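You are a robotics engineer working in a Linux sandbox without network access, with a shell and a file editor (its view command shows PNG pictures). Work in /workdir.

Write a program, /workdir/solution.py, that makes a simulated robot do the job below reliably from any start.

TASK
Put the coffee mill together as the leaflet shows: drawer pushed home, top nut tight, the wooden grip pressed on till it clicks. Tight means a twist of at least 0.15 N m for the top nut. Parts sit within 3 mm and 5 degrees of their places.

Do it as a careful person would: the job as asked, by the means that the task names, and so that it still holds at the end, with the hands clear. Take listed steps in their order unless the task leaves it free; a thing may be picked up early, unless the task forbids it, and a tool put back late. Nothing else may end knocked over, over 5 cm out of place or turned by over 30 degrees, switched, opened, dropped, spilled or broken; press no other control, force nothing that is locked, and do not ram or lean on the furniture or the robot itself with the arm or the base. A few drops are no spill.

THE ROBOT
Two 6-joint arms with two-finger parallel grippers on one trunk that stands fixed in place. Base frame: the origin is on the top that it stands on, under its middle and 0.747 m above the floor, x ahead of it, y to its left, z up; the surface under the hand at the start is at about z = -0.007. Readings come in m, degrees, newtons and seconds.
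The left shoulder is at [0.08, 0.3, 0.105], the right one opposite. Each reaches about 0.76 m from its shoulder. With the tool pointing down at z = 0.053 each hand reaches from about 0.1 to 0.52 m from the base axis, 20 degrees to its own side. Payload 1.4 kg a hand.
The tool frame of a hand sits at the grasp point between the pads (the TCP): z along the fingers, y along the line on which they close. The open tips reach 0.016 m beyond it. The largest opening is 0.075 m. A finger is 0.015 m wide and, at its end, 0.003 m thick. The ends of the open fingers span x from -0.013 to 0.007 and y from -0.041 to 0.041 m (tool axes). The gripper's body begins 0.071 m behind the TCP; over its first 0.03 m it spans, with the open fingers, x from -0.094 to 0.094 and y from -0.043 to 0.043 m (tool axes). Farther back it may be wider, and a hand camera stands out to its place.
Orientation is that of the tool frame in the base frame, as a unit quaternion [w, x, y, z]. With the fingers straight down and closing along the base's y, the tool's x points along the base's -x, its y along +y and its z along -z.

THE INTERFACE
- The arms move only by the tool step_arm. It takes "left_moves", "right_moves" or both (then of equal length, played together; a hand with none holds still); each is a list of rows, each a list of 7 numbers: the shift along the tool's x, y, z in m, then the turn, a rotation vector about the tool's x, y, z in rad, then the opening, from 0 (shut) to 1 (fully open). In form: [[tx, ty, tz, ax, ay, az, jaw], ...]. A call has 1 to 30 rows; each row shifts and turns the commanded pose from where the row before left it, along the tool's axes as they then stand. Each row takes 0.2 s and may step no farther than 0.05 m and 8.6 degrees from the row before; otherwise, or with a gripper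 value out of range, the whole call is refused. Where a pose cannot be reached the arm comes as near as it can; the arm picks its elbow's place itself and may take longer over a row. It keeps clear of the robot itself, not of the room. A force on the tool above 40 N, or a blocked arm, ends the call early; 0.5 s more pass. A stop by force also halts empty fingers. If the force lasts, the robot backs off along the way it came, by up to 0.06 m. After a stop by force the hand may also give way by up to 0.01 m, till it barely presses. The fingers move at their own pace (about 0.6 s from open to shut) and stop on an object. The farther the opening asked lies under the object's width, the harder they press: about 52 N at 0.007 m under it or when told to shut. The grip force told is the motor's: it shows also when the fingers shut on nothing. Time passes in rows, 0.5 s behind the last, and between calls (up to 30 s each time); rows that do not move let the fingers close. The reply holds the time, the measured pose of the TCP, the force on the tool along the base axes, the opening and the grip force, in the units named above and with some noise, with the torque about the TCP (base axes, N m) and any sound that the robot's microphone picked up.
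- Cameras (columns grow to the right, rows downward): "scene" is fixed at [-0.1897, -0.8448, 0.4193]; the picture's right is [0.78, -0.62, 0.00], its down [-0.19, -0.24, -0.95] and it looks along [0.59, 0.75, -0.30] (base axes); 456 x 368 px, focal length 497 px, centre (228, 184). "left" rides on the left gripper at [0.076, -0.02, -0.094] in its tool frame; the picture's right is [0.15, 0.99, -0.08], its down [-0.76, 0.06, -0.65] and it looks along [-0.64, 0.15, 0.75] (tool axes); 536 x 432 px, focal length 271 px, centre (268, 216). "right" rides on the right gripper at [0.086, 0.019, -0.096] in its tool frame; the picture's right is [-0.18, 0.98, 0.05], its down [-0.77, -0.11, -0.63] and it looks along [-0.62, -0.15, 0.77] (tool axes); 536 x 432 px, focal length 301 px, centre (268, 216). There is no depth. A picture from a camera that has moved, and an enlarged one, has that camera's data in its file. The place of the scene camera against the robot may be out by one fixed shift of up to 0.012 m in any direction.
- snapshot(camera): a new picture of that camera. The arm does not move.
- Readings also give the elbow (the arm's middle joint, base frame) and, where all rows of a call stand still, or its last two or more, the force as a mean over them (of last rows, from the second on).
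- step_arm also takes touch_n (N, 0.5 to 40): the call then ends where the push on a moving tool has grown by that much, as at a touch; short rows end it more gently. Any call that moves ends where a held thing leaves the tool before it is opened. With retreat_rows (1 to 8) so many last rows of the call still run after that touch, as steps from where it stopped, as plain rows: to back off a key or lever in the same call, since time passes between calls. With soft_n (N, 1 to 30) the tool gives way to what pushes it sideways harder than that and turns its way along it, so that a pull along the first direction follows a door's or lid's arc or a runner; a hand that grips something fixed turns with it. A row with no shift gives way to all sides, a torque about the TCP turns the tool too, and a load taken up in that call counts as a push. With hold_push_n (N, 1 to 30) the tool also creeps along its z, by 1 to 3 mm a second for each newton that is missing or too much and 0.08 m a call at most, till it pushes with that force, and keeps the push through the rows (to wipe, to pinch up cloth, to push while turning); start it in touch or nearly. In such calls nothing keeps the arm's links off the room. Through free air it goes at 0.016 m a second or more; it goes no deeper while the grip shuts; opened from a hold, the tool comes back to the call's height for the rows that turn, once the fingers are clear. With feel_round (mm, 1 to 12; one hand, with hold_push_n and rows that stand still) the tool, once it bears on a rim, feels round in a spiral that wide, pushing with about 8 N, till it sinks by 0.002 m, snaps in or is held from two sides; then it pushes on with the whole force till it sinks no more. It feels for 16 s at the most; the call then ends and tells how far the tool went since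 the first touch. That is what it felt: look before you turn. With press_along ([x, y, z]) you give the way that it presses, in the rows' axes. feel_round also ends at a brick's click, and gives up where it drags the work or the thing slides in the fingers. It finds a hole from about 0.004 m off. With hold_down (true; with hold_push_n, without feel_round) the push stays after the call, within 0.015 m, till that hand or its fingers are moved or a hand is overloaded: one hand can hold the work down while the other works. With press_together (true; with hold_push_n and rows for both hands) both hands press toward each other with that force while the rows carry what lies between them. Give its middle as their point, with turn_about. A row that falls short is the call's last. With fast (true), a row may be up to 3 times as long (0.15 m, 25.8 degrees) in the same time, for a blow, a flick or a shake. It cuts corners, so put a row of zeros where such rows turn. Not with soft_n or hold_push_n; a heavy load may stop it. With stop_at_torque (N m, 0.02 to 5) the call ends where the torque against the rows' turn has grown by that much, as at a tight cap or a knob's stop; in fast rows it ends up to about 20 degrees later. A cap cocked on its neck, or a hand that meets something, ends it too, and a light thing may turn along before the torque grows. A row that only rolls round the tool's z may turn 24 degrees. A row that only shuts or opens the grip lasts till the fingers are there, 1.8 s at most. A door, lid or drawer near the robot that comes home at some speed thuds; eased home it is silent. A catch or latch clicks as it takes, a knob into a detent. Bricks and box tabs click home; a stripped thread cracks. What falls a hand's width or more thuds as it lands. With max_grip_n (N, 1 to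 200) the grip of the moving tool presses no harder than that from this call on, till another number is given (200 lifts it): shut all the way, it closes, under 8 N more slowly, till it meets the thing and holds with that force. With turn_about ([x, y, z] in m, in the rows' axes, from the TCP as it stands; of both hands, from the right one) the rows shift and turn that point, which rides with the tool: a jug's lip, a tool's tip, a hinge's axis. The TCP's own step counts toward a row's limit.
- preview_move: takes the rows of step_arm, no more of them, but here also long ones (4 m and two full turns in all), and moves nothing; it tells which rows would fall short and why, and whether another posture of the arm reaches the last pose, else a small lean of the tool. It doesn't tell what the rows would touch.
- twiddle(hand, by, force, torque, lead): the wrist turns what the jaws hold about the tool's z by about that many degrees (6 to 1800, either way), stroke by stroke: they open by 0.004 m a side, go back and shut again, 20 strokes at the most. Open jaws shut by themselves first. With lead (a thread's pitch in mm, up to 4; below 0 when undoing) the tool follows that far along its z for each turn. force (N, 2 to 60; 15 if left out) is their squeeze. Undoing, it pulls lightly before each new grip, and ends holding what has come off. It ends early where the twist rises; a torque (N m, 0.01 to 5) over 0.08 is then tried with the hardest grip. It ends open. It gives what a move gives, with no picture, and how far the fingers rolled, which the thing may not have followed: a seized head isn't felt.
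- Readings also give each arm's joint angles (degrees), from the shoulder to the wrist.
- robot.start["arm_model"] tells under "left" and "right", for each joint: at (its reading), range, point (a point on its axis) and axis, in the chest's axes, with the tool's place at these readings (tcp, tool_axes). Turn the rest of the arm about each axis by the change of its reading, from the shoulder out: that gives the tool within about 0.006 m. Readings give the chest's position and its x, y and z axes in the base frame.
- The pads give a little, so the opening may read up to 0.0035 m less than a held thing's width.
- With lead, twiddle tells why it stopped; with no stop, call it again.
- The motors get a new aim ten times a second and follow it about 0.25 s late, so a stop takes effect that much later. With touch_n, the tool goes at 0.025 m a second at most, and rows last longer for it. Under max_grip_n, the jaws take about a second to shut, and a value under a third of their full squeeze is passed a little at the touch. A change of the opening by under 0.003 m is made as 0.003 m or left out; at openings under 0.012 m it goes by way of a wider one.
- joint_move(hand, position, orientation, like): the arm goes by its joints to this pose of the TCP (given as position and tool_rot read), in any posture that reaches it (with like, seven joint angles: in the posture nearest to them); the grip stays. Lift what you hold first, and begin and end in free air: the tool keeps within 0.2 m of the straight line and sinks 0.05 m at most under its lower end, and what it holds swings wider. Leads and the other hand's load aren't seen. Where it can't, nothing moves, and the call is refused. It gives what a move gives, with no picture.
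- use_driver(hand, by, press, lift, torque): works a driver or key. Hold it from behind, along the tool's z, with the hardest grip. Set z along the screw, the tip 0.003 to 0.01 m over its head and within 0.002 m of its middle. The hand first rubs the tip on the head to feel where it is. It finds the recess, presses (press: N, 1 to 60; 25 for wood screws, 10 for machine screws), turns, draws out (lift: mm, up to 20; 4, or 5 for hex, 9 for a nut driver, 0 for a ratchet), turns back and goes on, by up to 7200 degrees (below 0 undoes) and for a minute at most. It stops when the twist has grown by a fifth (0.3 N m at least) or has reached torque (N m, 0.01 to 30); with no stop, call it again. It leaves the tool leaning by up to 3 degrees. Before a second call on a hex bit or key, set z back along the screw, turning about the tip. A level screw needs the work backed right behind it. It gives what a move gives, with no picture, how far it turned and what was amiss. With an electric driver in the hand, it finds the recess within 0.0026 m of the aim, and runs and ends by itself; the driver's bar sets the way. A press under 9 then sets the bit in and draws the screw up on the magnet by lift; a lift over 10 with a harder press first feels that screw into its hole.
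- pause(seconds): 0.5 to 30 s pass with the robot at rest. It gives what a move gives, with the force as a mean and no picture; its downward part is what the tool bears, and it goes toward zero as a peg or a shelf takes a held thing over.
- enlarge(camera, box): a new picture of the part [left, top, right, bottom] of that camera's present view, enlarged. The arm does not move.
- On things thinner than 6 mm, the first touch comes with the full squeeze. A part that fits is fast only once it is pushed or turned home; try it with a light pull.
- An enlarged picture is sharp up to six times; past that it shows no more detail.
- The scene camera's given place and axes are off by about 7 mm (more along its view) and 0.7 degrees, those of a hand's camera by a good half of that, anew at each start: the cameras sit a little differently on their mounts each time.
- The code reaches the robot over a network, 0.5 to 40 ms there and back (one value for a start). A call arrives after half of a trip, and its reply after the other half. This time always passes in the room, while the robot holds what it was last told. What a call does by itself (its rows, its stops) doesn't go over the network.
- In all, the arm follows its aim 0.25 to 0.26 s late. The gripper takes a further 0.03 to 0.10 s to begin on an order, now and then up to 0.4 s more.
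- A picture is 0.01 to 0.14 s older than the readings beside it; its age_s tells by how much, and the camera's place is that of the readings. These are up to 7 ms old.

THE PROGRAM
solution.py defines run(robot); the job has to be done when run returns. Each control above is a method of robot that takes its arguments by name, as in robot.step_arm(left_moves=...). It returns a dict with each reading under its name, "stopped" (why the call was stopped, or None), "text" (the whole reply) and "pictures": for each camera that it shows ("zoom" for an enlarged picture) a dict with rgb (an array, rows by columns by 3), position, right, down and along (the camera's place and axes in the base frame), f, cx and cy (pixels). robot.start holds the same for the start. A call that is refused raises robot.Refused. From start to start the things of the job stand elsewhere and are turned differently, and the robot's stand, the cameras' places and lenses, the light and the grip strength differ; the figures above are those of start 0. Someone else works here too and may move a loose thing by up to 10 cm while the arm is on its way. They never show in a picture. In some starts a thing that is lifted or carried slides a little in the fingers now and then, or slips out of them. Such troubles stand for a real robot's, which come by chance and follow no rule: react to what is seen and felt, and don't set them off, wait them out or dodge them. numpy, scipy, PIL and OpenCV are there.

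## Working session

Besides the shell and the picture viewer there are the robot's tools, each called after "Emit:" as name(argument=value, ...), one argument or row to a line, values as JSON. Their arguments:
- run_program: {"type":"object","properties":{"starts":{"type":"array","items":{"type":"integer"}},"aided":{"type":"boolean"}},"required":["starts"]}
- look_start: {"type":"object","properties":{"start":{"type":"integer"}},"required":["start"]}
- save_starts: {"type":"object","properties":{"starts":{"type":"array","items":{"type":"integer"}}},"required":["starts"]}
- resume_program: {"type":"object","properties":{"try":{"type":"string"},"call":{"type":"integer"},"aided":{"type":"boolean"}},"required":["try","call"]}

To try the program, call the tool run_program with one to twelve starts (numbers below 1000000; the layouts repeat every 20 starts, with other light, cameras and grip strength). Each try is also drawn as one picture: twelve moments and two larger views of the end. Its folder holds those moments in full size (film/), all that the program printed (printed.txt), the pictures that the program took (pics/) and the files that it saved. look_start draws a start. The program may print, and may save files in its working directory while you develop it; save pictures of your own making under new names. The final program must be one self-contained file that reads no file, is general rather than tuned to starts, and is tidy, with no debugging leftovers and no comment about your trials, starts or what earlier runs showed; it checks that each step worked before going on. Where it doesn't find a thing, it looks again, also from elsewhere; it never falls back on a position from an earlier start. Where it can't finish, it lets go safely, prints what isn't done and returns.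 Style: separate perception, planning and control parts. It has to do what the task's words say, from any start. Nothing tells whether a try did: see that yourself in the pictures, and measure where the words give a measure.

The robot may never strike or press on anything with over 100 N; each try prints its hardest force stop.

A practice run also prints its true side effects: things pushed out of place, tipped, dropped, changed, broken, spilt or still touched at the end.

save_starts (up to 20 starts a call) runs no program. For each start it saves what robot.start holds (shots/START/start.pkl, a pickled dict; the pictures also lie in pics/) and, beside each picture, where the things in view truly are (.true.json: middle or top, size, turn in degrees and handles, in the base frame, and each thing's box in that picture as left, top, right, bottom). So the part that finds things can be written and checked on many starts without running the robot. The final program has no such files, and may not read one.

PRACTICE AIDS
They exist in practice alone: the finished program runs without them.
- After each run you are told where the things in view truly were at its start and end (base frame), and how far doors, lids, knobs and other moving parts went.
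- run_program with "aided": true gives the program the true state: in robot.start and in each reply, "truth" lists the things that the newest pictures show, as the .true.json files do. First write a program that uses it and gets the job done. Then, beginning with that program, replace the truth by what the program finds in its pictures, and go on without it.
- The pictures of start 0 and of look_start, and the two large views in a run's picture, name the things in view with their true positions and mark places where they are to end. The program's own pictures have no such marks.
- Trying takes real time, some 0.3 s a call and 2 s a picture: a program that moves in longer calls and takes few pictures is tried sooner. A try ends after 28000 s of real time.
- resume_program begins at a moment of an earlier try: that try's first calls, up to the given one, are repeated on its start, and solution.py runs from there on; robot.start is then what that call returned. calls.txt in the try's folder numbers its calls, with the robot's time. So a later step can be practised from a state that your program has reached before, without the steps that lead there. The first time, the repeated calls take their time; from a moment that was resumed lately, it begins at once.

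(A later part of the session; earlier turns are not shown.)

```bash
cd /workdir && wc -l src/*.py && ls runs | tail -5
```

```text
    19 src/00_head.py
   164 src/10_geometry.py
   190 src/20_solids.py
    46 src/21_shapes.py
    14 src/22_gripper.py
   230 src/30_calibration.py
   232 src/32_fit.py
   110 src/34_search.py
    88 src/36_room.py
   117 src/40_scene.py
    59 src/42_tracking.py
   163 src/48_grasps.py
   363 src/50_planning.py
   260 src/60_control.py
   185 src/70_job.py
  2240 total
032_start14
032_start15
032_start17
032_start18
032_start19
```

```bash
cd /workdir && cat src/00_head.py src/10_geometry.py src/48_grasps.py
```

```text
"""Assembles the coffee mill with two soft arms and their hand cameras."""

import contextlib
import copy
import itertools
from dataclasses import dataclass, field, replace

import cv2
import numpy as np
from numpy.linalg import norm
from scipy import ndimage, sparse
from scipy.sparse.csgraph import connected_components, dijkstra
from scipy.spatial import ConvexHull
from scipy.spatial.distance import cdist
from scipy.spatial.transform import Rotation


class Trouble(Exception):
    """A step can't be done, or didn't work."""
# ---------------------------------------------------------------------------
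# Geometry and kinematics
# ---------------------------------------------------------------------------

DEG = np.pi / 180
MM = 1e-3
UP = np.array([0.0, 0.0, 1.0])
ALL_ROUND = np.arange(0, 360, 15) * DEG
SIDES = {"left": 1.0, "right": -1.0}


def turn(axis, angle):
    """Homogeneous rotation(s) about the x (0), y (1) or z (2) axis."""
    angle = np.asarray(angle, float)
    out = np.zeros(angle.shape + (4, 4))
    i, j = (axis + 1) % 3, (axis + 2) % 3
    out[..., axis, axis] = out[..., 3, 3] = 1
    out[..., i, i] = out[..., j, j] = np.cos(angle)
    out[..., j, i] = np.sin(angle)
    out[..., i, j] = -out[..., j, i]
    return out


def shift(offset):
    """Homogeneous translation(s)."""
    offset = np.asarray(offset, float)
    out = np.broadcast_to(np.eye(4), offset.shape[:-1] + (4, 4)).copy()
    out[..., :3, 3] = offset
    return out


def lifted(pose, height):
    return shift(np.multiply.outer(height, UP)) @ pose


def about(point, motion):
    """The same motion, but with its turn taken about a point."""
    return shift(point) @ motion @ shift(-point)


def inverse(pose):
    out = np.zeros_like(pose)
    out[..., :3, :3] = np.swapaxes(pose[..., :3, :3], -1, -2)
    out[..., :3, 3:] = -out[..., :3, :3] @ pose[..., :3, 3:]
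    out[..., 3, 3] = 1
    return out


def apply(pose, points):
    """Points (n, 3) or one point, carried by one pose or a stack of poses."""
    points = np.asarray(points, float)
    if points.ndim == 1:
        return pose[..., :3, :3] @ points + pose[..., :3, 3]
    return points @ np.swapaxes(pose[..., :3, :3], -1, -2) + pose[..., None, :3, 3]


def from_twist(twist):
    """Pose from a shift and a rotation vector."""
    out = shift(twist[:3])
    out[:3, :3] = cv2.Rodrigues(np.array(twist[3:6], float))[0]
    return out


def to_twist(pose):
    return np.r_[pose[:3, 3], Rotation.from_matrix(pose[:3, :3]).as_rotvec()]


def pose_error(pose, goal, point):
    """The shift of a point that rides on a pose, and the turn, that bring the pose to a goal."""
    motion = goal @ inverse(pose)
    return np.r_[apply(motion, point) - point, to_twist(motion)[3:]]


def unit(vector):
    return vector / np.maximum(norm(vector, axis=-1, keepdims=True), 1e-12)


def wrap(angle, period=2 * np.pi):
    return (angle + period / 2) % period - period / 2


def heading(vector):
    return np.arctan2(vector[..., 1], vector[..., 0])


def lean(pose):
    """Angle between a pose's z axis and the vertical."""
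    return np.arccos(np.clip(pose[..., 2, 2], -1, 1))


def aligned(pose, axis):
    """The pose turned the shortest way, about its origin, till its z axis is `axis`."""
    cross = np.cross(pose[:3, 2], axis)
    angle = np.arctan2(norm(cross), pose[:3, 2] @ axis)
    out = pose.copy()
    out[:3, :3] = cv2.Rodrigues(unit(cross) * angle)[0] @ pose[:3, :3]
    return out


def between(start, end, count):
    """Poses along the straight way from start (left out) to end."""
    twist = to_twist(inverse(start) @ end)
    return np.array([start @ from_twist(twist * k / count) for k in range(1, count + 1)])


UPPER_ARM, FOREARM, FOREARM_BEND = 0.264, np.hypot(0.245, 0.06), np.arctan2(0.06, 0.245)
SHOULDER_OFFSET, WRIST_LINK = 0.02, 0.074
WRIST_TO_TCP = np.array([0.044, 0.0, 0.1663])
JOINT_MIN = np.array([-148, -88, 2, -88, -88, -118]) * DEG
JOINT_MAX = np.array([148, 118, 175, 88, 88, 118]) * DEG
ARM_BASES = {side: shift([0.06, 0.3 * sign, 0.105]) for side, sign in SIDES.items()}


def arm_points(q):
    """Shoulder, elbow, forearm end and wrist centre in the arm's own frame, for joint angles (..., 6)."""
    pitch = np.stack([q[..., 1] * 0 + np.pi / 2, q[..., 1], q[..., 1] + q[..., 2] - FOREARM_BEND,
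                      q[..., 1:4].sum(-1)], -1)
    lengths = np.array([SHOULDER_OFFSET, UPPER_ARM, FOREARM, WRIST_LINK])
    out, up = np.cumsum(lengths * np.sin(pitch), -1), np.cumsum(lengths * np.cos(pitch), -1)
    return np.stack([out * np.cos(q[..., :1]), out * np.sin(q[..., :1]), up], -1)


def tool_pose(q):
    """Forward kinematics; both arms use the same joint senses here."""
    return (shift(arm_points(q)[..., 3, :]) @ turn(2, q[..., 0]) @ turn(1, q[..., 1:4].sum(-1))
            @ turn(0, q[..., 4]) @ turn(2, q[..., 5]) @ shift(WRIST_TO_TCP))


def joints_for(pose):
    """Inverse kinematics, elbow up; NaN where the pose is out of reach."""
    wrist = apply(pose, -WRIST_TO_TCP)
    yaw = heading(wrist)
    local = turn(2, -yaw) @ pose
    pitch = np.arctan2(local[..., 0, 2], local[..., 2, 2]) % (2 * np.pi)
    out = np.hypot(wrist[..., 0], wrist[..., 1]) - SHOULDER_OFFSET - WRIST_LINK * np.sin(pitch)
    up = wrist[..., 2] - WRIST_LINK * np.cos(pitch)
    cosine = (out ** 2 + up ** 2 - UPPER_ARM ** 2 - FOREARM ** 2) / (2 * UPPER_ARM * FOREARM)
    bend = np.arccos(np.where(np.abs(cosine) < 0.985, cosine, np.nan))
    shoulder = np.arctan2(out, up) - np.arctan2(FOREARM * np.sin(bend), UPPER_ARM + FOREARM * cosine)
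    elbow = bend + FOREARM_BEND
    return np.stack([yaw, shoulder, elbow, pitch - shoulder - elbow,
                     -np.arcsin(np.clip(local[..., 1, 2], -1, 1)),
                     np.arctan2(local[..., 1, 0], local[..., 1, 1])], -1)


def jacobian(q, point):
    """Velocity of a point that rides on the tool, and the tool's spin, per joint."""
    shoulder, elbow, forearm, wrist = arm_points(q)
    frame = turn(2, q[0]) @ turn(1, q[1:4].sum())
    axes = np.array([UP, frame[:3, 1], frame[:3, 1], frame[:3, 1], frame[:3, 0],
                     (frame @ turn(0, q[4]))[:3, 2]])
    origins = np.array([np.zeros(3), shoulder, elbow, forearm, wrist, wrist])
    return np.vstack([np.cross(axes, point - origins).T, axes.T])


def gravity_torques(q):
    """Rough torque that the arm's own weight puts on each joint."""
    points = arm_points(q)
    middles = (points[1:] + points[:-1]) / 2
    hand = apply(tool_pose(q), [-0.04, 0, -0.11])
    torques = np.zeros(6)
    for last, (point, mass) in enumerate(zip([*middles, points[3], hand], [1.2, 0.9, 0.45, 0.35, 0.7]), 2):
        torques[:last] -= 9.81 * mass * jacobian(q, point)[2, :last]
    return torques
# ---------------------------------------------------------------------------
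# Planning: grasps and places
# ---------------------------------------------------------------------------

PAD = np.array([0, 0, 9 * MM])  # the middle of the fingertips' pads, in the tool frame
PITCHES = np.arange(-30, 36, 5) * DEG
SEATED = {  # how high (mm) each part rests once it is put on; the nut and the grip have farther to go from there
    "shaft": 59, "ring": 89.8, "hopper": 89.6, "lid": 145, "collar": 167, "crank": 178, "nut": 195.4, "grip": 186.7}
WEIGHTS = {"mill": 6.0, "drawer": 0.5, "shaft": 1.0, "ring": 1.0, "hopper": 1.5, "lid": 1.0, "crank": 0.6}  # N
SEAT_TOP, SHAFT_LENGTH, CRANK_RADIUS = 103, 140, 80.2  # mm
POST_RADIUS = 66 * MM  # how near to the shaft the fingers come that keep the crank from turning
STROKE = np.linspace(52, -52, 14) * DEG  # the hand's turn on the nut
DRAWER_HOME, DRAWER_LENGTH = np.array([0, -53, 12]), 96.8  # mm


# The narrow places on a part's way down: a height on the part, and the point (mm) of another part that it has to pass.
SHAFT_TIP = "shaft", (0, 0, SHAFT_LENGTH)
GATES = {
    "shaft": (0, "mill", (0, 0, 68)), "ring": (0, "mill", (0, 0, SEAT_TOP)), "hopper": (39, *SHAFT_TIP),
    "lid": (3, *SHAFT_TIP), "collar": (0, *SHAFT_TIP), "crank": (0, *SHAFT_TIP), "nut": (0, *SHAFT_TIP),
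    "grip": (0, "crank", (CRANK_RADIUS, 0, 27.5))}


def pinch(point, yaw, pitch):
    """Tool poses whose pads are over a point and whose tips reach down to it.

    The camera side faces `yaw`, and a positive pitch lowers it.
    """
    below_pad = np.maximum(5.8 * np.sin(pitch), -3 * np.sin(pitch)) * MM + 7 * MM * np.cos(pitch)
    return lifted(shift(point) @ turn(2, yaw) @ turn(1, pitch) @ turn(0, np.pi), below_pad) @ shift(-PAD)


@dataclass
class Grasps:
    """Ways to take a part: tool poses in the part's frame, and what each one costs."""
    tools: np.ndarray
    costs: np.ndarray
    width: float


def grasps_for(name, body):
    def family(point, width, yaws=ALL_ROUND, pitches=PITCHES, best=10 * DEG):
        yaw, pitch = (a.ravel() for a in np.meshgrid(yaws, pitches))
        return Grasps(pinch(np.array(point) * MM * body.scale, yaw, pitch), np.abs(pitch - best) / (30 * DEG),
                      width * MM * body.scale)

    both_ways = np.array([0, np.pi])
    if name == "mill":
        return family((0, 0, 92), 58.6, ALL_ROUND[np.abs(np.cos(ALL_ROUND)) > 0.4], best=0)
    if name == "drawer":
        return family((0, 10, 18), 56.8, both_ways + np.pi / 2, np.arange(-30, 46, 5) * DEG, best=35 * DEG)
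    if name == "shaft":
        return family((0, 0, 92), 9.6, pitches=np.arange(-30, 61, 10) * DEG, best=30 * DEG)
    if name == "hopper":
        rim = family((0, 41.7, 48), 2, both_ways, np.arange(30, 51, 5) * DEG, best=35 * DEG)
        return Grasps((turn(2, ALL_ROUND)[:, None] @ rim.tools).reshape(-1, 4, 4), np.tile(rim.costs, len(ALL_ROUND)),
                      rim.width)
    if name == "crank":
        return family((0, 0, 2), 18.8, np.array([-30, 30, 150, 210]) * DEG, best=20 * DEG)
    if name == "grip":
        lying = family((0, 0, 0), 26, heading(body.pose[:3, 2]) + both_ways, best=-25 * DEG)
        lying.tools[:, :3, 3] += body.point((0, 0, 22)) - apply(lying.tools, PAD)
        return Grasps(inverse(body.pose) @ lying.tools, lying.costs, lying.width)
    floor, width = {"ring": (14, 41.2), "lid": (12, 22.8), "collar": (2, 28), "nut": (5, 23.4)}[name]
    return family((0, 0, floor), width, best=20 * DEG)


def opening_for(width):
    return min(width + 18 * MM, FULL_GAP)


def hover_height(body, tool):
    """How far above a grasp the fingers are well clear of the part."""
    return np.maximum(body.skin()[:, 2].max() + 24 * MM - apply(tool, PAD)[..., 2], 30 * MM)


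def stacked(mill, heights, yaws=ALL_ROUND):
    """Poses on the mill's axis: for each yaw, one at each of the heights (mm)."""
    return mill.pose @ turn(2, yaws)[:, None] @ lifted(np.eye(4), np.array(heights) * MM * mill.scale)


def drawer_pose(mill, out, up=0.0):
    """The drawer's pose when it is pulled out and raised by so much (mm)."""
    out, up = np.broadcast_arrays(out, up)
    return mill.pose @ shift((DRAWER_HOME + np.stack([0 * out, -out, up], -1)) * MM * mill.scale)


def drawer_out(mill, pose):
    """How far (mm) a drawer at this pose is pulled out."""
    return DRAWER_HOME[1] - (inverse(mill.pose) @ pose)[1, 3] / (MM * mill.scale)


def ways_for(name, parts):
    """The ways by which a part can come to its place on the mill, and what each one costs."""
    mill = parts["mill"]
    over_shaft = SEATED["shaft"] + SHAFT_LENGTH + 10
    if name == "drawer":
        outs = np.array([24, 28, 32])
        return np.array([drawer_pose(mill, [112, 112, out], [45, 1.5, 1.5]) for out in outs]), (outs - 24) / 16
    if name == "shaft":
        return stacked(mill, [SEAT_TOP + 14, SEATED[name]], np.arange(6) * 60 * DEG), 0.0
    if name == "ring":
        ways = np.repeat(stacked(mill, [over_shaft + 8, 170, 140, 110, SEATED[name]], np.array([0, np.pi])), 2, 0)
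        for way, base in zip(ways, itertools.cycle(ARM_BASES.values())):
            tilt = from_twist(np.r_[0, 0, 0, 25 * DEG * unit(np.cross(mill.pose[:3, 3] - base[:3, 3], UP))])
            for pose in way[:2]:
                middle = apply(pose, [0, 0, 7 * MM])
                pose[:] = about(middle, tilt) @ pose
        return ways, 0.0
    if name == "crank":
        yaws = wrap(heading((inverse(mill.pose) @ parts["shaft"].pose)[:3, 0]) + np.arange(6) * 60 * DEG)
        return stacked(mill, [over_shaft, SEATED[name]], yaws), 0.0
    if name == "grip":
        yaw = heading((inverse(mill.pose) @ parts["crank"].pose)[:3, 0])
        pin = mill.at(mill.pose @ turn(2, yaw) @ shift([CRANK_RADIUS * MM * mill.scale, 0, 0]))
        return stacked(pin, [SEATED["crank"] + 37, SEATED[name]]), 0.0
    return stacked(mill, [over_shaft, SEATED[name]]), 0.0


def pushers():
    """Tool poses, in the drawer's frame, in which nearly shut fingertips touch its knob."""
    yaw, pitch = (a.ravel() for a in np.meshgrid(np.array([-20, 0, 20]) * DEG, np.array([35, 45, 55]) * DEG))
    tools = (shift(np.array([0, -17.4, 10]) * MM) @ turn(2, yaw - np.pi / 2) @ turn(1, pitch) @ turn(0, np.pi)
             @ shift([3 * MM, 0, -TIP]))
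    return Grasps(tools, (np.abs(yaw) + np.abs(pitch - 45 * DEG)) / (15 * DEG), 6 * MM)


def nut_tools(nut, yaws, pitch):
    return pinch(nut.point((0, 0, 5)), np.asarray(yaws), np.full(np.shape(yaws), pitch))


def post_tools(mill, azimuth):
    """Shut fingers that point at the shaft: first outside the crank's circle, then in its way."""
    points = [mill.point((0, 0, 172)) + apply(turn(2, azimuth), [radius * mill.scale, 0, 0]) for radius in (0.11, POST_RADIUS)]
    return pinch(np.array(points), azimuth - 5 * DEG, 75 * DEG)


def clamp_tools(crank):
    """Level ways in for open fingers that come to lie over the grip and under the crank's end."""
    yaw, roll = (a.ravel() for a in np.meshgrid(ALL_ROUND, [np.pi / 2, -np.pi / 2]))
    tools = shift(crank.point((CRANK_RADIUS, 0, 21.7))) @ turn(2, yaw) @ turn(1, np.pi / 2) @ turn(2, roll)
    return tools[:, None] @ shift(-PAD - np.outer([40 * MM, 0], UP))


@dataclass
class Transfer:
    """Which arm takes a part, how, and through which poses the part comes to its place."""
    arm: object
    grasp: np.ndarray
    width: float
    stations: np.ndarray
    cost: float


@dataclass
class NutWork:
    """Which arm turns the nut, from where, and how the other one holds the crank back."""
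    arm: object
    yaw: float
    pitch: float
    post: np.ndarray
    azimuth: float
    cost: float
```

```bash
cd /workdir && cat src/50_planning.py
```

```text
# ---------------------------------------------------------------------------
# Planning: clearance, routes and viewpoints
# ---------------------------------------------------------------------------

FINGER_POINTS = np.array([(x, y, z) for z in (16, 9, 2, -11, -22, -34, -46)
                          for x in np.linspace(7, np.interp(-z, (-16, 11, 34, 46), (-3, -28, -58, -94)), 2 + (16 - z) // 15)
                          for y in (0, np.interp(-z, (-16, 11, 46), (3, 6, 21)))]) * MM
HAND_BALLS = np.array([(x, y, -70, 22) for x in (-84, -58, -32, -6) for y in (-45, -15, 15, 45)]
                      + [(-44, 0, z, 37) for z in (-110, -145, -180)] + [(-82, 0, -100, 26), (10, 0, -118, 14),
                                                                         (45, 0, -113, 16)]) * MM
TRUNK_BALLS = np.array([(-0.12 * z, 0, z, 0.058) for z in np.arange(0, 0.7, 0.05)])
TRUNK_FOOT = 0.06
FAR = 0.06  # clearances beyond this count as this


def joint_room(q):
    """How far the joints stay from their limits; negative or NaN where they can't get there."""
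    return np.minimum(q - JOINT_MIN, JOINT_MAX - q).min(-1)


def arm_balls(arm, q):
    """Balls (centre and radius) that cover an arm, but for its fingers."""
    joints = apply(arm.calibration.base, arm_points(q))
    shares = [(0, s) for s in (0.4, 0.6, 0.8)] + [(1, s) for s in np.linspace(0, 1, 6)] + [(2, 0.6)]
    links = np.stack([joints[..., k, :] * (1 - s) + joints[..., k + 1, :] * s for k, s in shares], -2)
    wrist_motor = joints[..., 3:, :] - 0.065 * (turn(2, q[..., 0]) @ turn(1, q[..., 1:4].sum(-1)))[..., None, :3, 0]
    camera = apply(arm.calibration.mount, [0, 0, -13 * MM])
    hand = apply(arm.pose_at(q), np.vstack([HAND_BALLS[:, :3], camera]))
    return as_balls(np.concatenate([links, wrist_motor, hand], -2),
                    np.r_[np.full(len(shares), 0.05), 0.048, HAND_BALLS[:, 3], 0.023])


def as_balls(points, radii=0.0):
    return np.concatenate([points, np.broadcast_to(radii, points.shape[:-1])[..., None]], -1)


def finger_balls(arm, q, gap):
    one = FINGER_POINTS + [0, gap / 2, 0]
    return as_balls(apply(arm.pose_at(q), np.vstack([one, one * [1, -1, 1]])))


def cover(arm, q, gap):
    """Balls that cover a whole arm."""
    return np.concatenate([arm_balls(arm, q), finger_balls(arm, q, gap)[..., ::3, :] + [0, 0, 0, 3 * MM]], -2)


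def apart(balls, others):
    """For each row of balls, the least distance to any of the other balls."""
    others = np.reshape(others, (-1, 4))
    gaps = (cdist(balls[..., :3].reshape(-1, 3), others[:, :3]) - others[:, 3]).min(1)
    return (gaps.reshape(balls.shape[:-1]) - balls[..., 3]).min(-1)


def nearest(bodies, balls):
    """For each row of balls, the least distance to any of the bodies."""
    points, radii = balls[..., :3], balls[..., 3]
    out = np.full(points.shape[:-1], FAR)
    for body in bodies:
        corners = body.corners()
        beyond = np.maximum(corners.min(0) - points, points - corners.max(0)).max(-1)
        near = beyond - radii < np.minimum(out.min(-1, keepdims=True), FAR / 2)
        if near.any():
            out[near] = np.minimum(out[near], body.distance(points[near]) - radii[near])
    return out.min(-1)


def shortfall(value, least, enough):
    """A cost that is 0 where there is enough of something, 1 at the least that will do and infinite below it."""
    return np.where(value >= least, np.maximum(enough - value, 0) / (enough - least), np.inf)


def posture_cost(q):
    """What it costs for joints to be near their limits, or for the arm to reach far; worst of the first axis."""
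    reach = norm(tool_pose(q)[..., :2, 3], axis=-1).max(0)
    return 1.8 * shortfall(joint_room(q).min(0), 4 * DEG, 16 * DEG) + np.fmax(reach - 0.42, 0) / 0.08


def cheapest(options):
    return min(options, key=lambda option: option.cost, default=None)


def distance_from_site(sites, points):
    """How far some points are from the ground that the mill, its drawer and the hand behind that need."""
    local = apply(inverse(sites), points) / MM
    lane = np.where(local[..., 2] > 20, 155, 100)
    beyond = [np.abs(local[..., :2]) - 64, np.stack([np.abs(local[..., 0]) - 35, np.abs(local[..., 1] + lane) - lane], -1)]
    return norm(np.maximum(beyond, 0), axis=-1).min((0, 2)) * MM


@contextlib.contextmanager
def supposing(thing, attribute, value):
    """Plans as if something were otherwise."""
    real = getattr(thing, attribute)
    setattr(thing, attribute, value)
    try:
        yield
    finally:
        setattr(thing, attribute, real)


class Planner:
    """Finds postures and routes that keep an arm clear of everything."""

    def __init__(self, scene, arms):
        self.scene, self.arms = scene, list(arms)
        self.random = np.random.default_rng(1)
        postures = self.random.uniform(np.array([-110, -45, 30, 10, -75, -110]) * DEG,
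                                       np.array([110, 60, 140, 82, 75, 110]) * DEG, (150000, 6))
        tools = tool_pose(postures)
        sound = (tools[:, 2, 2] < -0.2) & (np.abs(tools[:, 2, 3] - 0.12) < 0.18) & (norm(tools[:, :2, 3], axis=1) > 0.16)
        self.postures, self.tools = postures[sound], tools[sound]

    def other(self, arm):
        return next(other for other in self.arms if other is not arm)

    def clearance(self, arm, q, gap=None, load=None, part=None):
        """Least distance of the arm from all else, for each posture; `load` is a body posed in the tool frame.

        With `part`, the hand is about to take or place that part: the fingers may then come close to things,
        the load may touch what it goes on, and the other arm is taken to make way.
        """
        solid, tips = arm_balls(arm, q), finger_balls(arm, q, arm.gap if gap is None else gap)
        bodies = [body for body in self.scene.parts.values() if body not in (arm.load, part)]
        slack = 0 if part is None else 3 * MM
        out = np.minimum(nearest(bodies + [part] * (load is None and slack > 0), solid), nearest(bodies, tips) + slack)
        if load is not None:
            carried = as_balls(apply(arm.pose_at(q), load.skin()))
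            passed = [body for body in bodies if not slack or body not in self.scene.stack]
            out = np.minimum(out, nearest(passed, carried))
            tips = np.concatenate([tips, carried], -2)
        balls = np.concatenate([solid, tips], -2)
        room = self.scene.room.distance(balls[..., :3])
        above_table = balls[..., 2] + 3 * slack * (balls[..., 3] == 0)
        other = self.other(arm)
        robot = [TRUNK_BALLS, *([(*a.shoulder[:2], z, radius) for z in (0.03, 0.11)]
                                for a, radius in ((arm, 0.065), (other, 0.11)))]
        if part is None:
            robot.append(cover(other, other.q, other.gap))
        moving = np.concatenate([solid[:, 3:], tips[:, ::3]], -2)
        folded = norm(moving[:, 8:, None, :3] - solid[:, None, :3, :3], axis=-1) - moving[:, 8:, 3:] - solid[0, 0, 3]
        return np.min([out, (np.minimum(room, above_table) - balls[..., 3]).min(1), apart(moving, np.vstack(robot)),
                       folded.min((1, 2))], axis=0)

    def route(self, arm, goal, margin=18 * MM):
        """Joint waypoints to a posture; near its two ends the route may be as tight as they are."""
        load = None if arm.load is None else arm.load.at(arm.hold)
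        ends = np.array([arm.q, goal])
        if not joint_room(goal) > 0:
            raise Trouble(f"a pose is out of the {arm.side} arm's reach")
        tight = self.clearance(arm, ends, load=load) - 1.5 * MM
        weights = np.array([1, 1, 1, 0.6, 0.5, 0.3])

        def free(a, b):
            q = np.linspace(a, b, 2 + int(norm((b - a) * weights) / (2 * DEG)))
            need = np.minimum(margin, (tight + 0.06 * norm((q[:, None] - ends) * weights, axis=-1)).min(1))
            return all(np.all(self.clearance(arm, q[k::4], load=load) >= need[k::4]) for k in (0, 2, 1, 3) if k < len(q))

        if free(*ends):
            return [goal]
        raised = arm.joints_at(lifted(arm.pose_at(ends)[:, None], np.array([0.04, 0.09, 0.15]))).reshape(-1, 6)
        nodes = np.vstack([ends, raised[np.isfinite(raised).all(1)]])
        known = {}
        for scatter in (0.15, 0.3, 0.5, 0.8):
            fresh = (ends[0] + self.random.uniform(-0.1, 1.1, (120, 1)) * (ends[1] - ends[0])
                     + self.random.normal(size=(120, 6)) * scatter - np.array([0, 0.5, 0.3, 0, 0, 0]) * scatter)
            nodes = np.vstack([nodes, fresh])
            nodes[2:] = np.clip(nodes[2:], JOINT_MIN + 5 * DEG, JOINT_MAX - 5 * DEG)
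            costs = cdist(nodes * weights, nodes * weights) + 0.05
            shut = self.clearance(arm, nodes, load=load) < np.r_[-1, -1, np.full(len(nodes) - 2, margin)]
            costs[shut] = costs[:, shut] = 0
            for _ in range(120):
                for (i, j), is_free in known.items():
                    costs[i, j] = costs[j, i] = costs[i, j] * is_free
                before = dijkstra(costs, indices=1, return_predecessors=True)[1]
                if before[0] < 0:
                    break
                chain = [0]
                while chain[-1] != 1:
                    chain.append(before[chain[-1]])
                for pair in itertools.pairwise(chain):
                    if pair not in known:
                        known[pair] = free(*nodes[list(pair)])
                if all(known[pair] for pair in itertools.pairwise(chain)):
                    return list(nodes[chain[1:]])
        raise Trouble(f"no free way for the {arm.side} arm")

    def viewpoint(self, arm, points, distance, elevation, merit=None, blockers=(), keep_off=None, floor=0.06):
        """A free posture from which the hand's camera sees the points.

        `merit` rates the directions from the points to the camera; the arm stays away from the balls `keep_off`
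        and above the height `floor`.
        """
        cameras = arm.calibration.base @ self.tools @ arm.calibration.mount
        middle = np.mean(points, axis=0)
        local, offset = apply(inverse(cameras), middle), cameras[:, :3, 3] - middle
        across, down = (local[:, :2] / np.maximum(local[:, 2:], 1e-6)).T
        score = (-((norm(offset, axis=1) - distance) / 0.08) ** 2
                 - ((np.arcsin(unit(offset)[:, 2]) - elevation) / (18 * DEG)) ** 2
                 - 0.3 * norm(self.postures - arm.q, axis=1) + (merit(unit(offset)) if merit else 0))
        score -= 40 * (np.maximum(np.abs(across) - 0.5, 0) + np.maximum(np.abs(down + 0.25) - 0.2, 0)).clip(max=1)
        best, best_score = None, -np.inf
        for batch in np.argsort(-score)[:6000].reshape(-1, 20):
            if score[batch[0]] < best_score:
                break
            balls = cover(arm, self.postures[batch], arm.opening)
            good = (balls[..., 2] - balls[..., 3])[:, 3:].min(1) > floor
            if keep_off is not None:
                good &= apart(balls, keep_off) > 0.04
            if good.any():
                good &= self.clearance(arm, self.postures[batch]) > 22 * MM
            for k in batch[good]:
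                score[k] -= 12 * np.mean(np.any([body.hides(points, cameras[k, :3, 3]) for body in blockers], axis=0))
                if score[k] > best_score:
                    best, best_score = k, score[k]
        if best is None:
            raise Trouble(f"no place for the {arm.side} camera to look from")
        dbg("viewpoint", best_score, level=2)  #DBG
        return self.postures[best]

    def reach(self, paths, gap, part, costs=0.0):
        """Of some tool paths to a part, the best one as a transfer without a grasp, or None."""
        found = []
        for arm in self.arms:
            q = arm.joints_at(paths.swapaxes(0, 1))
            total = costs + posture_cost(q)
            live = np.isfinite(total)
            if live.any():
                space = np.min([self.clearance(arm, some[live], gap, part=part) for some in q], axis=0)
                total[live] += 2 * shortfall(space, 4 * MM, 14 * MM)
            if np.isfinite(total.min()):
                found.append(Transfer(arm, np.eye(4), gap, paths[total.argmin()], total.min()))
        return cheapest(found)

    def transfer(self, body, grasps, ways, way_costs=0.0):
        """The best arm, grasp and way, or None. A way lists the part's poses from free air to its place."""
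        found = []
        for arm in [arm for arm in self.arms if arm.load is body] or self.arms:
            if arm.load is body:
                grasps = Grasps(inverse(arm.hold)[None], np.zeros(1), grasps.width)
            takes = body.pose @ grasps.tools
            takes = arm.joints_at(np.stack([takes, lifted(takes, hover_height(body, takes))]))
            puts = arm.joints_at(ways.swapaxes(0, 1)[:, :, None] @ grasps.tools)
            costs = grasps.costs + np.reshape(way_costs, (-1, 1)) + posture_cost(puts)
            if arm.load is not body:
                costs += 0.7 * posture_cost(takes)
                live = np.isfinite(costs).any(0)
                if live.any():
                    space = [self.clearance(arm, q[live], opening_for(grasps.width), part=body) for q in takes]
                    costs[:, live] += 2.5 * shortfall(np.min(space, axis=0), 1.5 * MM, 8 * MM)
            order = np.argsort(costs, axis=None)[:min(200, np.isfinite(costs).sum())]
            for way, grasp in zip(*np.unravel_index(order, costs.shape)):
                load = body.at(inverse(grasps.tools[grasp]))
                if self.clearance(arm, puts[:, way, grasp], grasps.width + 8 * MM, load, body).min() > 3 * MM:
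                    found.append(Transfer(arm, grasps.tools[grasp], grasps.width, ways[way], costs[way, grasp]))
                    break
        return cheapest(found)

    def fitting(self, name):
        """The transfer that brings a part to its place on the mill, or None."""
        body = self.scene.parts[name]
        return self.transfer(body, grasps_for(name, body), *ways_for(name, self.scene.parts))

    def push(self):
        """The fingertips' way behind the drawer's knob, from well clear of it to just beyond home."""
        options, parts = pushers(), self.scene.parts
        paths = drawer_pose(parts["mill"], [58, 42, -6], [8, 0, 0]) @ options.tools[:, None]
        return self.reach(paths, options.width, parts["drawer"], options.costs)

    def clamp(self):
        return self.reach(clamp_tools(self.scene.parts["crank"]), FULL_GAP, self.scene.parts["grip"])

    def nut_work(self):
        """How to turn the nut and hold the crank back, so that the crank's end stays where it is easy to reach."""
        mill, crank, nut = (self.scene.parts[name] for name in ("mill", "crank", "nut"))
        found = []
        for arm, side, pitch in itertools.product(self.arms, np.array([0, -15, 15]) * DEG, np.array([30, 36]) * DEG):
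            helper, yaw = self.other(arm), heading(arm.shoulder - nut.middle()) + side
            q = arm.joints_at(nut_tools(nut, yaw + STROKE, pitch))
            cost = posture_cost(q) + (abs(side) + 3 * pitch - 90 * DEG) / (60 * DEG)
            if not np.isfinite(cost) or self.clearance(arm, q, opening_for(24 * MM), part=nut).min() < 5 * MM:
                continue
            swept = cover(arm, q, opening_for(24 * MM))
            for azimuth in heading(helper.shoulder - nut.middle()) + np.arange(-45, 46, 10) * DEG:
                post = post_tools(mill, azimuth)
                post_q = helper.joints_at(post)
                total = cost + posture_cost(post_q) + shortfall(abs(wrap(azimuth - heading(crank.pose[:3, 0]))), 17 * DEG, 25 * DEG)
                if np.isfinite(total):
                    total += (2 * shortfall(apart(cover(helper, post_q, 0), swept).min(), 8 * MM, 30 * MM)
                              + shortfall(self.clearance(helper, post_q, 0, part=crank).min(), 6 * MM, 20 * MM))
                if np.isfinite(total):
                    found.append(NutWork(arm, yaw, pitch, post, azimuth, total))
        return cheapest(found)

    def site(self, fixed):
        """Where the mill should stand, and the names of the parts in the way there; `fixed` ones have to stay."""
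        parts, mill = self.scene.parts, self.scene.parts["mill"]
        grid = np.meshgrid(np.arange(0.24, 0.42, 0.015), np.arange(-0.12, 0.13, 0.015), 0, ALL_ROUND)
        sites = np.concatenate([[mill.pose], (shift(np.stack(grid[:3], -1)) @ turn(2, grid[3])).reshape(-1, 4, 4)])
        reach = np.max([norm(sites[:, :2, 3] - arm.shoulder[:2], axis=1) for arm in self.arms], axis=0)
        costs = np.maximum(reach - 0.39, 0) / 0.025 + norm(sites[:, :2, 3] - mill.pose[:2, 3], axis=1) / 0.3
        costs[1:] += 1.2 + np.abs(wrap(heading(sites[1:, :3, 0]) - heading(mill.pose[:3, 0]))) / np.pi
        tools = (drawer_pose(mill.at(sites[:, None]), [112, 0])
                 @ pinch(np.array([0, 10, 18]) * MM, -np.pi / 2, 45 * DEG))
        room = np.fmax(*(joint_room(arm.joints_at(tools)).min(1) for arm in self.arms))
        costs += shortfall(room, 10 * DEG, 30 * DEG)
        extent = np.concatenate([apply(sites, mill.shape.skin), apply(tools[:, 0], [(0, 0, 0), (0.1, 0, -0.11)])], 1)
        trunk = norm(extent[..., :2], axis=-1) - TRUNK_FOOT
        costs += shortfall(np.minimum(self.scene.room.distance(extent), trunk).min(1), 18 * MM, 50 * MM)
        in_way = {}
        for name, body in parts.items():
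            if body not in self.scene.stack:
                space = distance_from_site(sites, body.skin())
                if name in fixed:
                    costs += shortfall(space, 14 * MM, 50 * MM)
                else:
                    in_way[name] = space < 16 * MM
                    costs += np.where(in_way[name], 1.2, 0.6 * shortfall(space, 15 * MM, 40 * MM))
        best = costs.argmin()
        if not np.isfinite(costs[best]):
            raise Trouble("no place where the mill could be worked on")
        dbg("site", sites[best, :3, 3] / MM, heading(sites[best, :3, 0]) / DEG, "cost", costs[best], costs[0])  #DBG
        return sites[best], [name for name, flags in in_way.items() if flags[best]]

    def mill_move(self, site):
        """The transfer that brings the mill to its site, turned as nearly right as one grasp allows."""
        mill = self.scene.parts["mill"]
        ways = lifted((site @ turn(2, ALL_ROUND))[:, None], np.array([25 * MM, 0]))
        return self.transfer(mill, grasps_for("mill", mill), ways, 2 * np.abs(wrap(ALL_ROUND)) + 2 * (ALL_ROUND > 0))

    def aside(self, name, site):
        """The transfer that sets a part down clear of the mill's site, where it is easy to take."""
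        body, mill = self.scene.parts[name], self.scene.parts["mill"]
        resting = body.at(turn(1, RESTS[name][0] * DEG))
        resting.pose = shift(-resting.middle() * [1, 1, 0]) @ settled(resting)
        radius = norm(resting.skin()[:, :2], axis=1).max()
        spots = ground_cells(np.array([[0.14, -0.44], [0.5, 0.45]]), 0.02).reshape(-1, 3)
        others = np.vstack([other.skin() for other in self.scene.parts.values() if other is not body])
        space = np.min([cdist(spots[:, :2], others[:, :2]).min(1), distance_from_site(shift(-spots) @ site, [[0, 0, 0]]),
                        self.scene.room.bare(spots)], axis=0) - radius
        reach = np.min([norm(spots[:, :2] - arm.shoulder[:2], axis=1) for arm in self.arms], axis=0)
        costs = (2 * shortfall(space, 12 * MM, 60 * MM) + ((reach - 0.3) / 0.09) ** 2
                 + norm(spots[:, :2] - body.middle()[:2], axis=1) / 0.3)
        found = []
        for _ in range(10):
            k = costs.argmin()
            if costs[k] >= min([move.cost - 1 for move in found], default=np.inf):
                break
            poses = shift(spots[k]) @ turn(2, ALL_ROUND[::2]) @ resting.pose
            follow_up = []
            for pose in poses[:1] if name in ROUND else poses:
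                with supposing(mill, "pose", site), supposing(body, "pose", pose), supposing(self, "arms", self.empty_handed()):
                    follow_up.append(getattr(self.fitting(name), "cost", 8))
            ways = lifted(poses[:, None], np.array([30 * MM, 0]))
            move = self.transfer(body, grasps_for(name, body), ways, costs[k] + np.array(follow_up))
            found += [move] if move else []
            costs[norm(spots - spots[k], axis=1) < 0.07] = np.inf
        return cheapest(found)

    def empty_handed(self):
        arms = [copy.copy(arm) for arm in self.arms]
        for arm in arms:
            arm.load = None
        return arms
```

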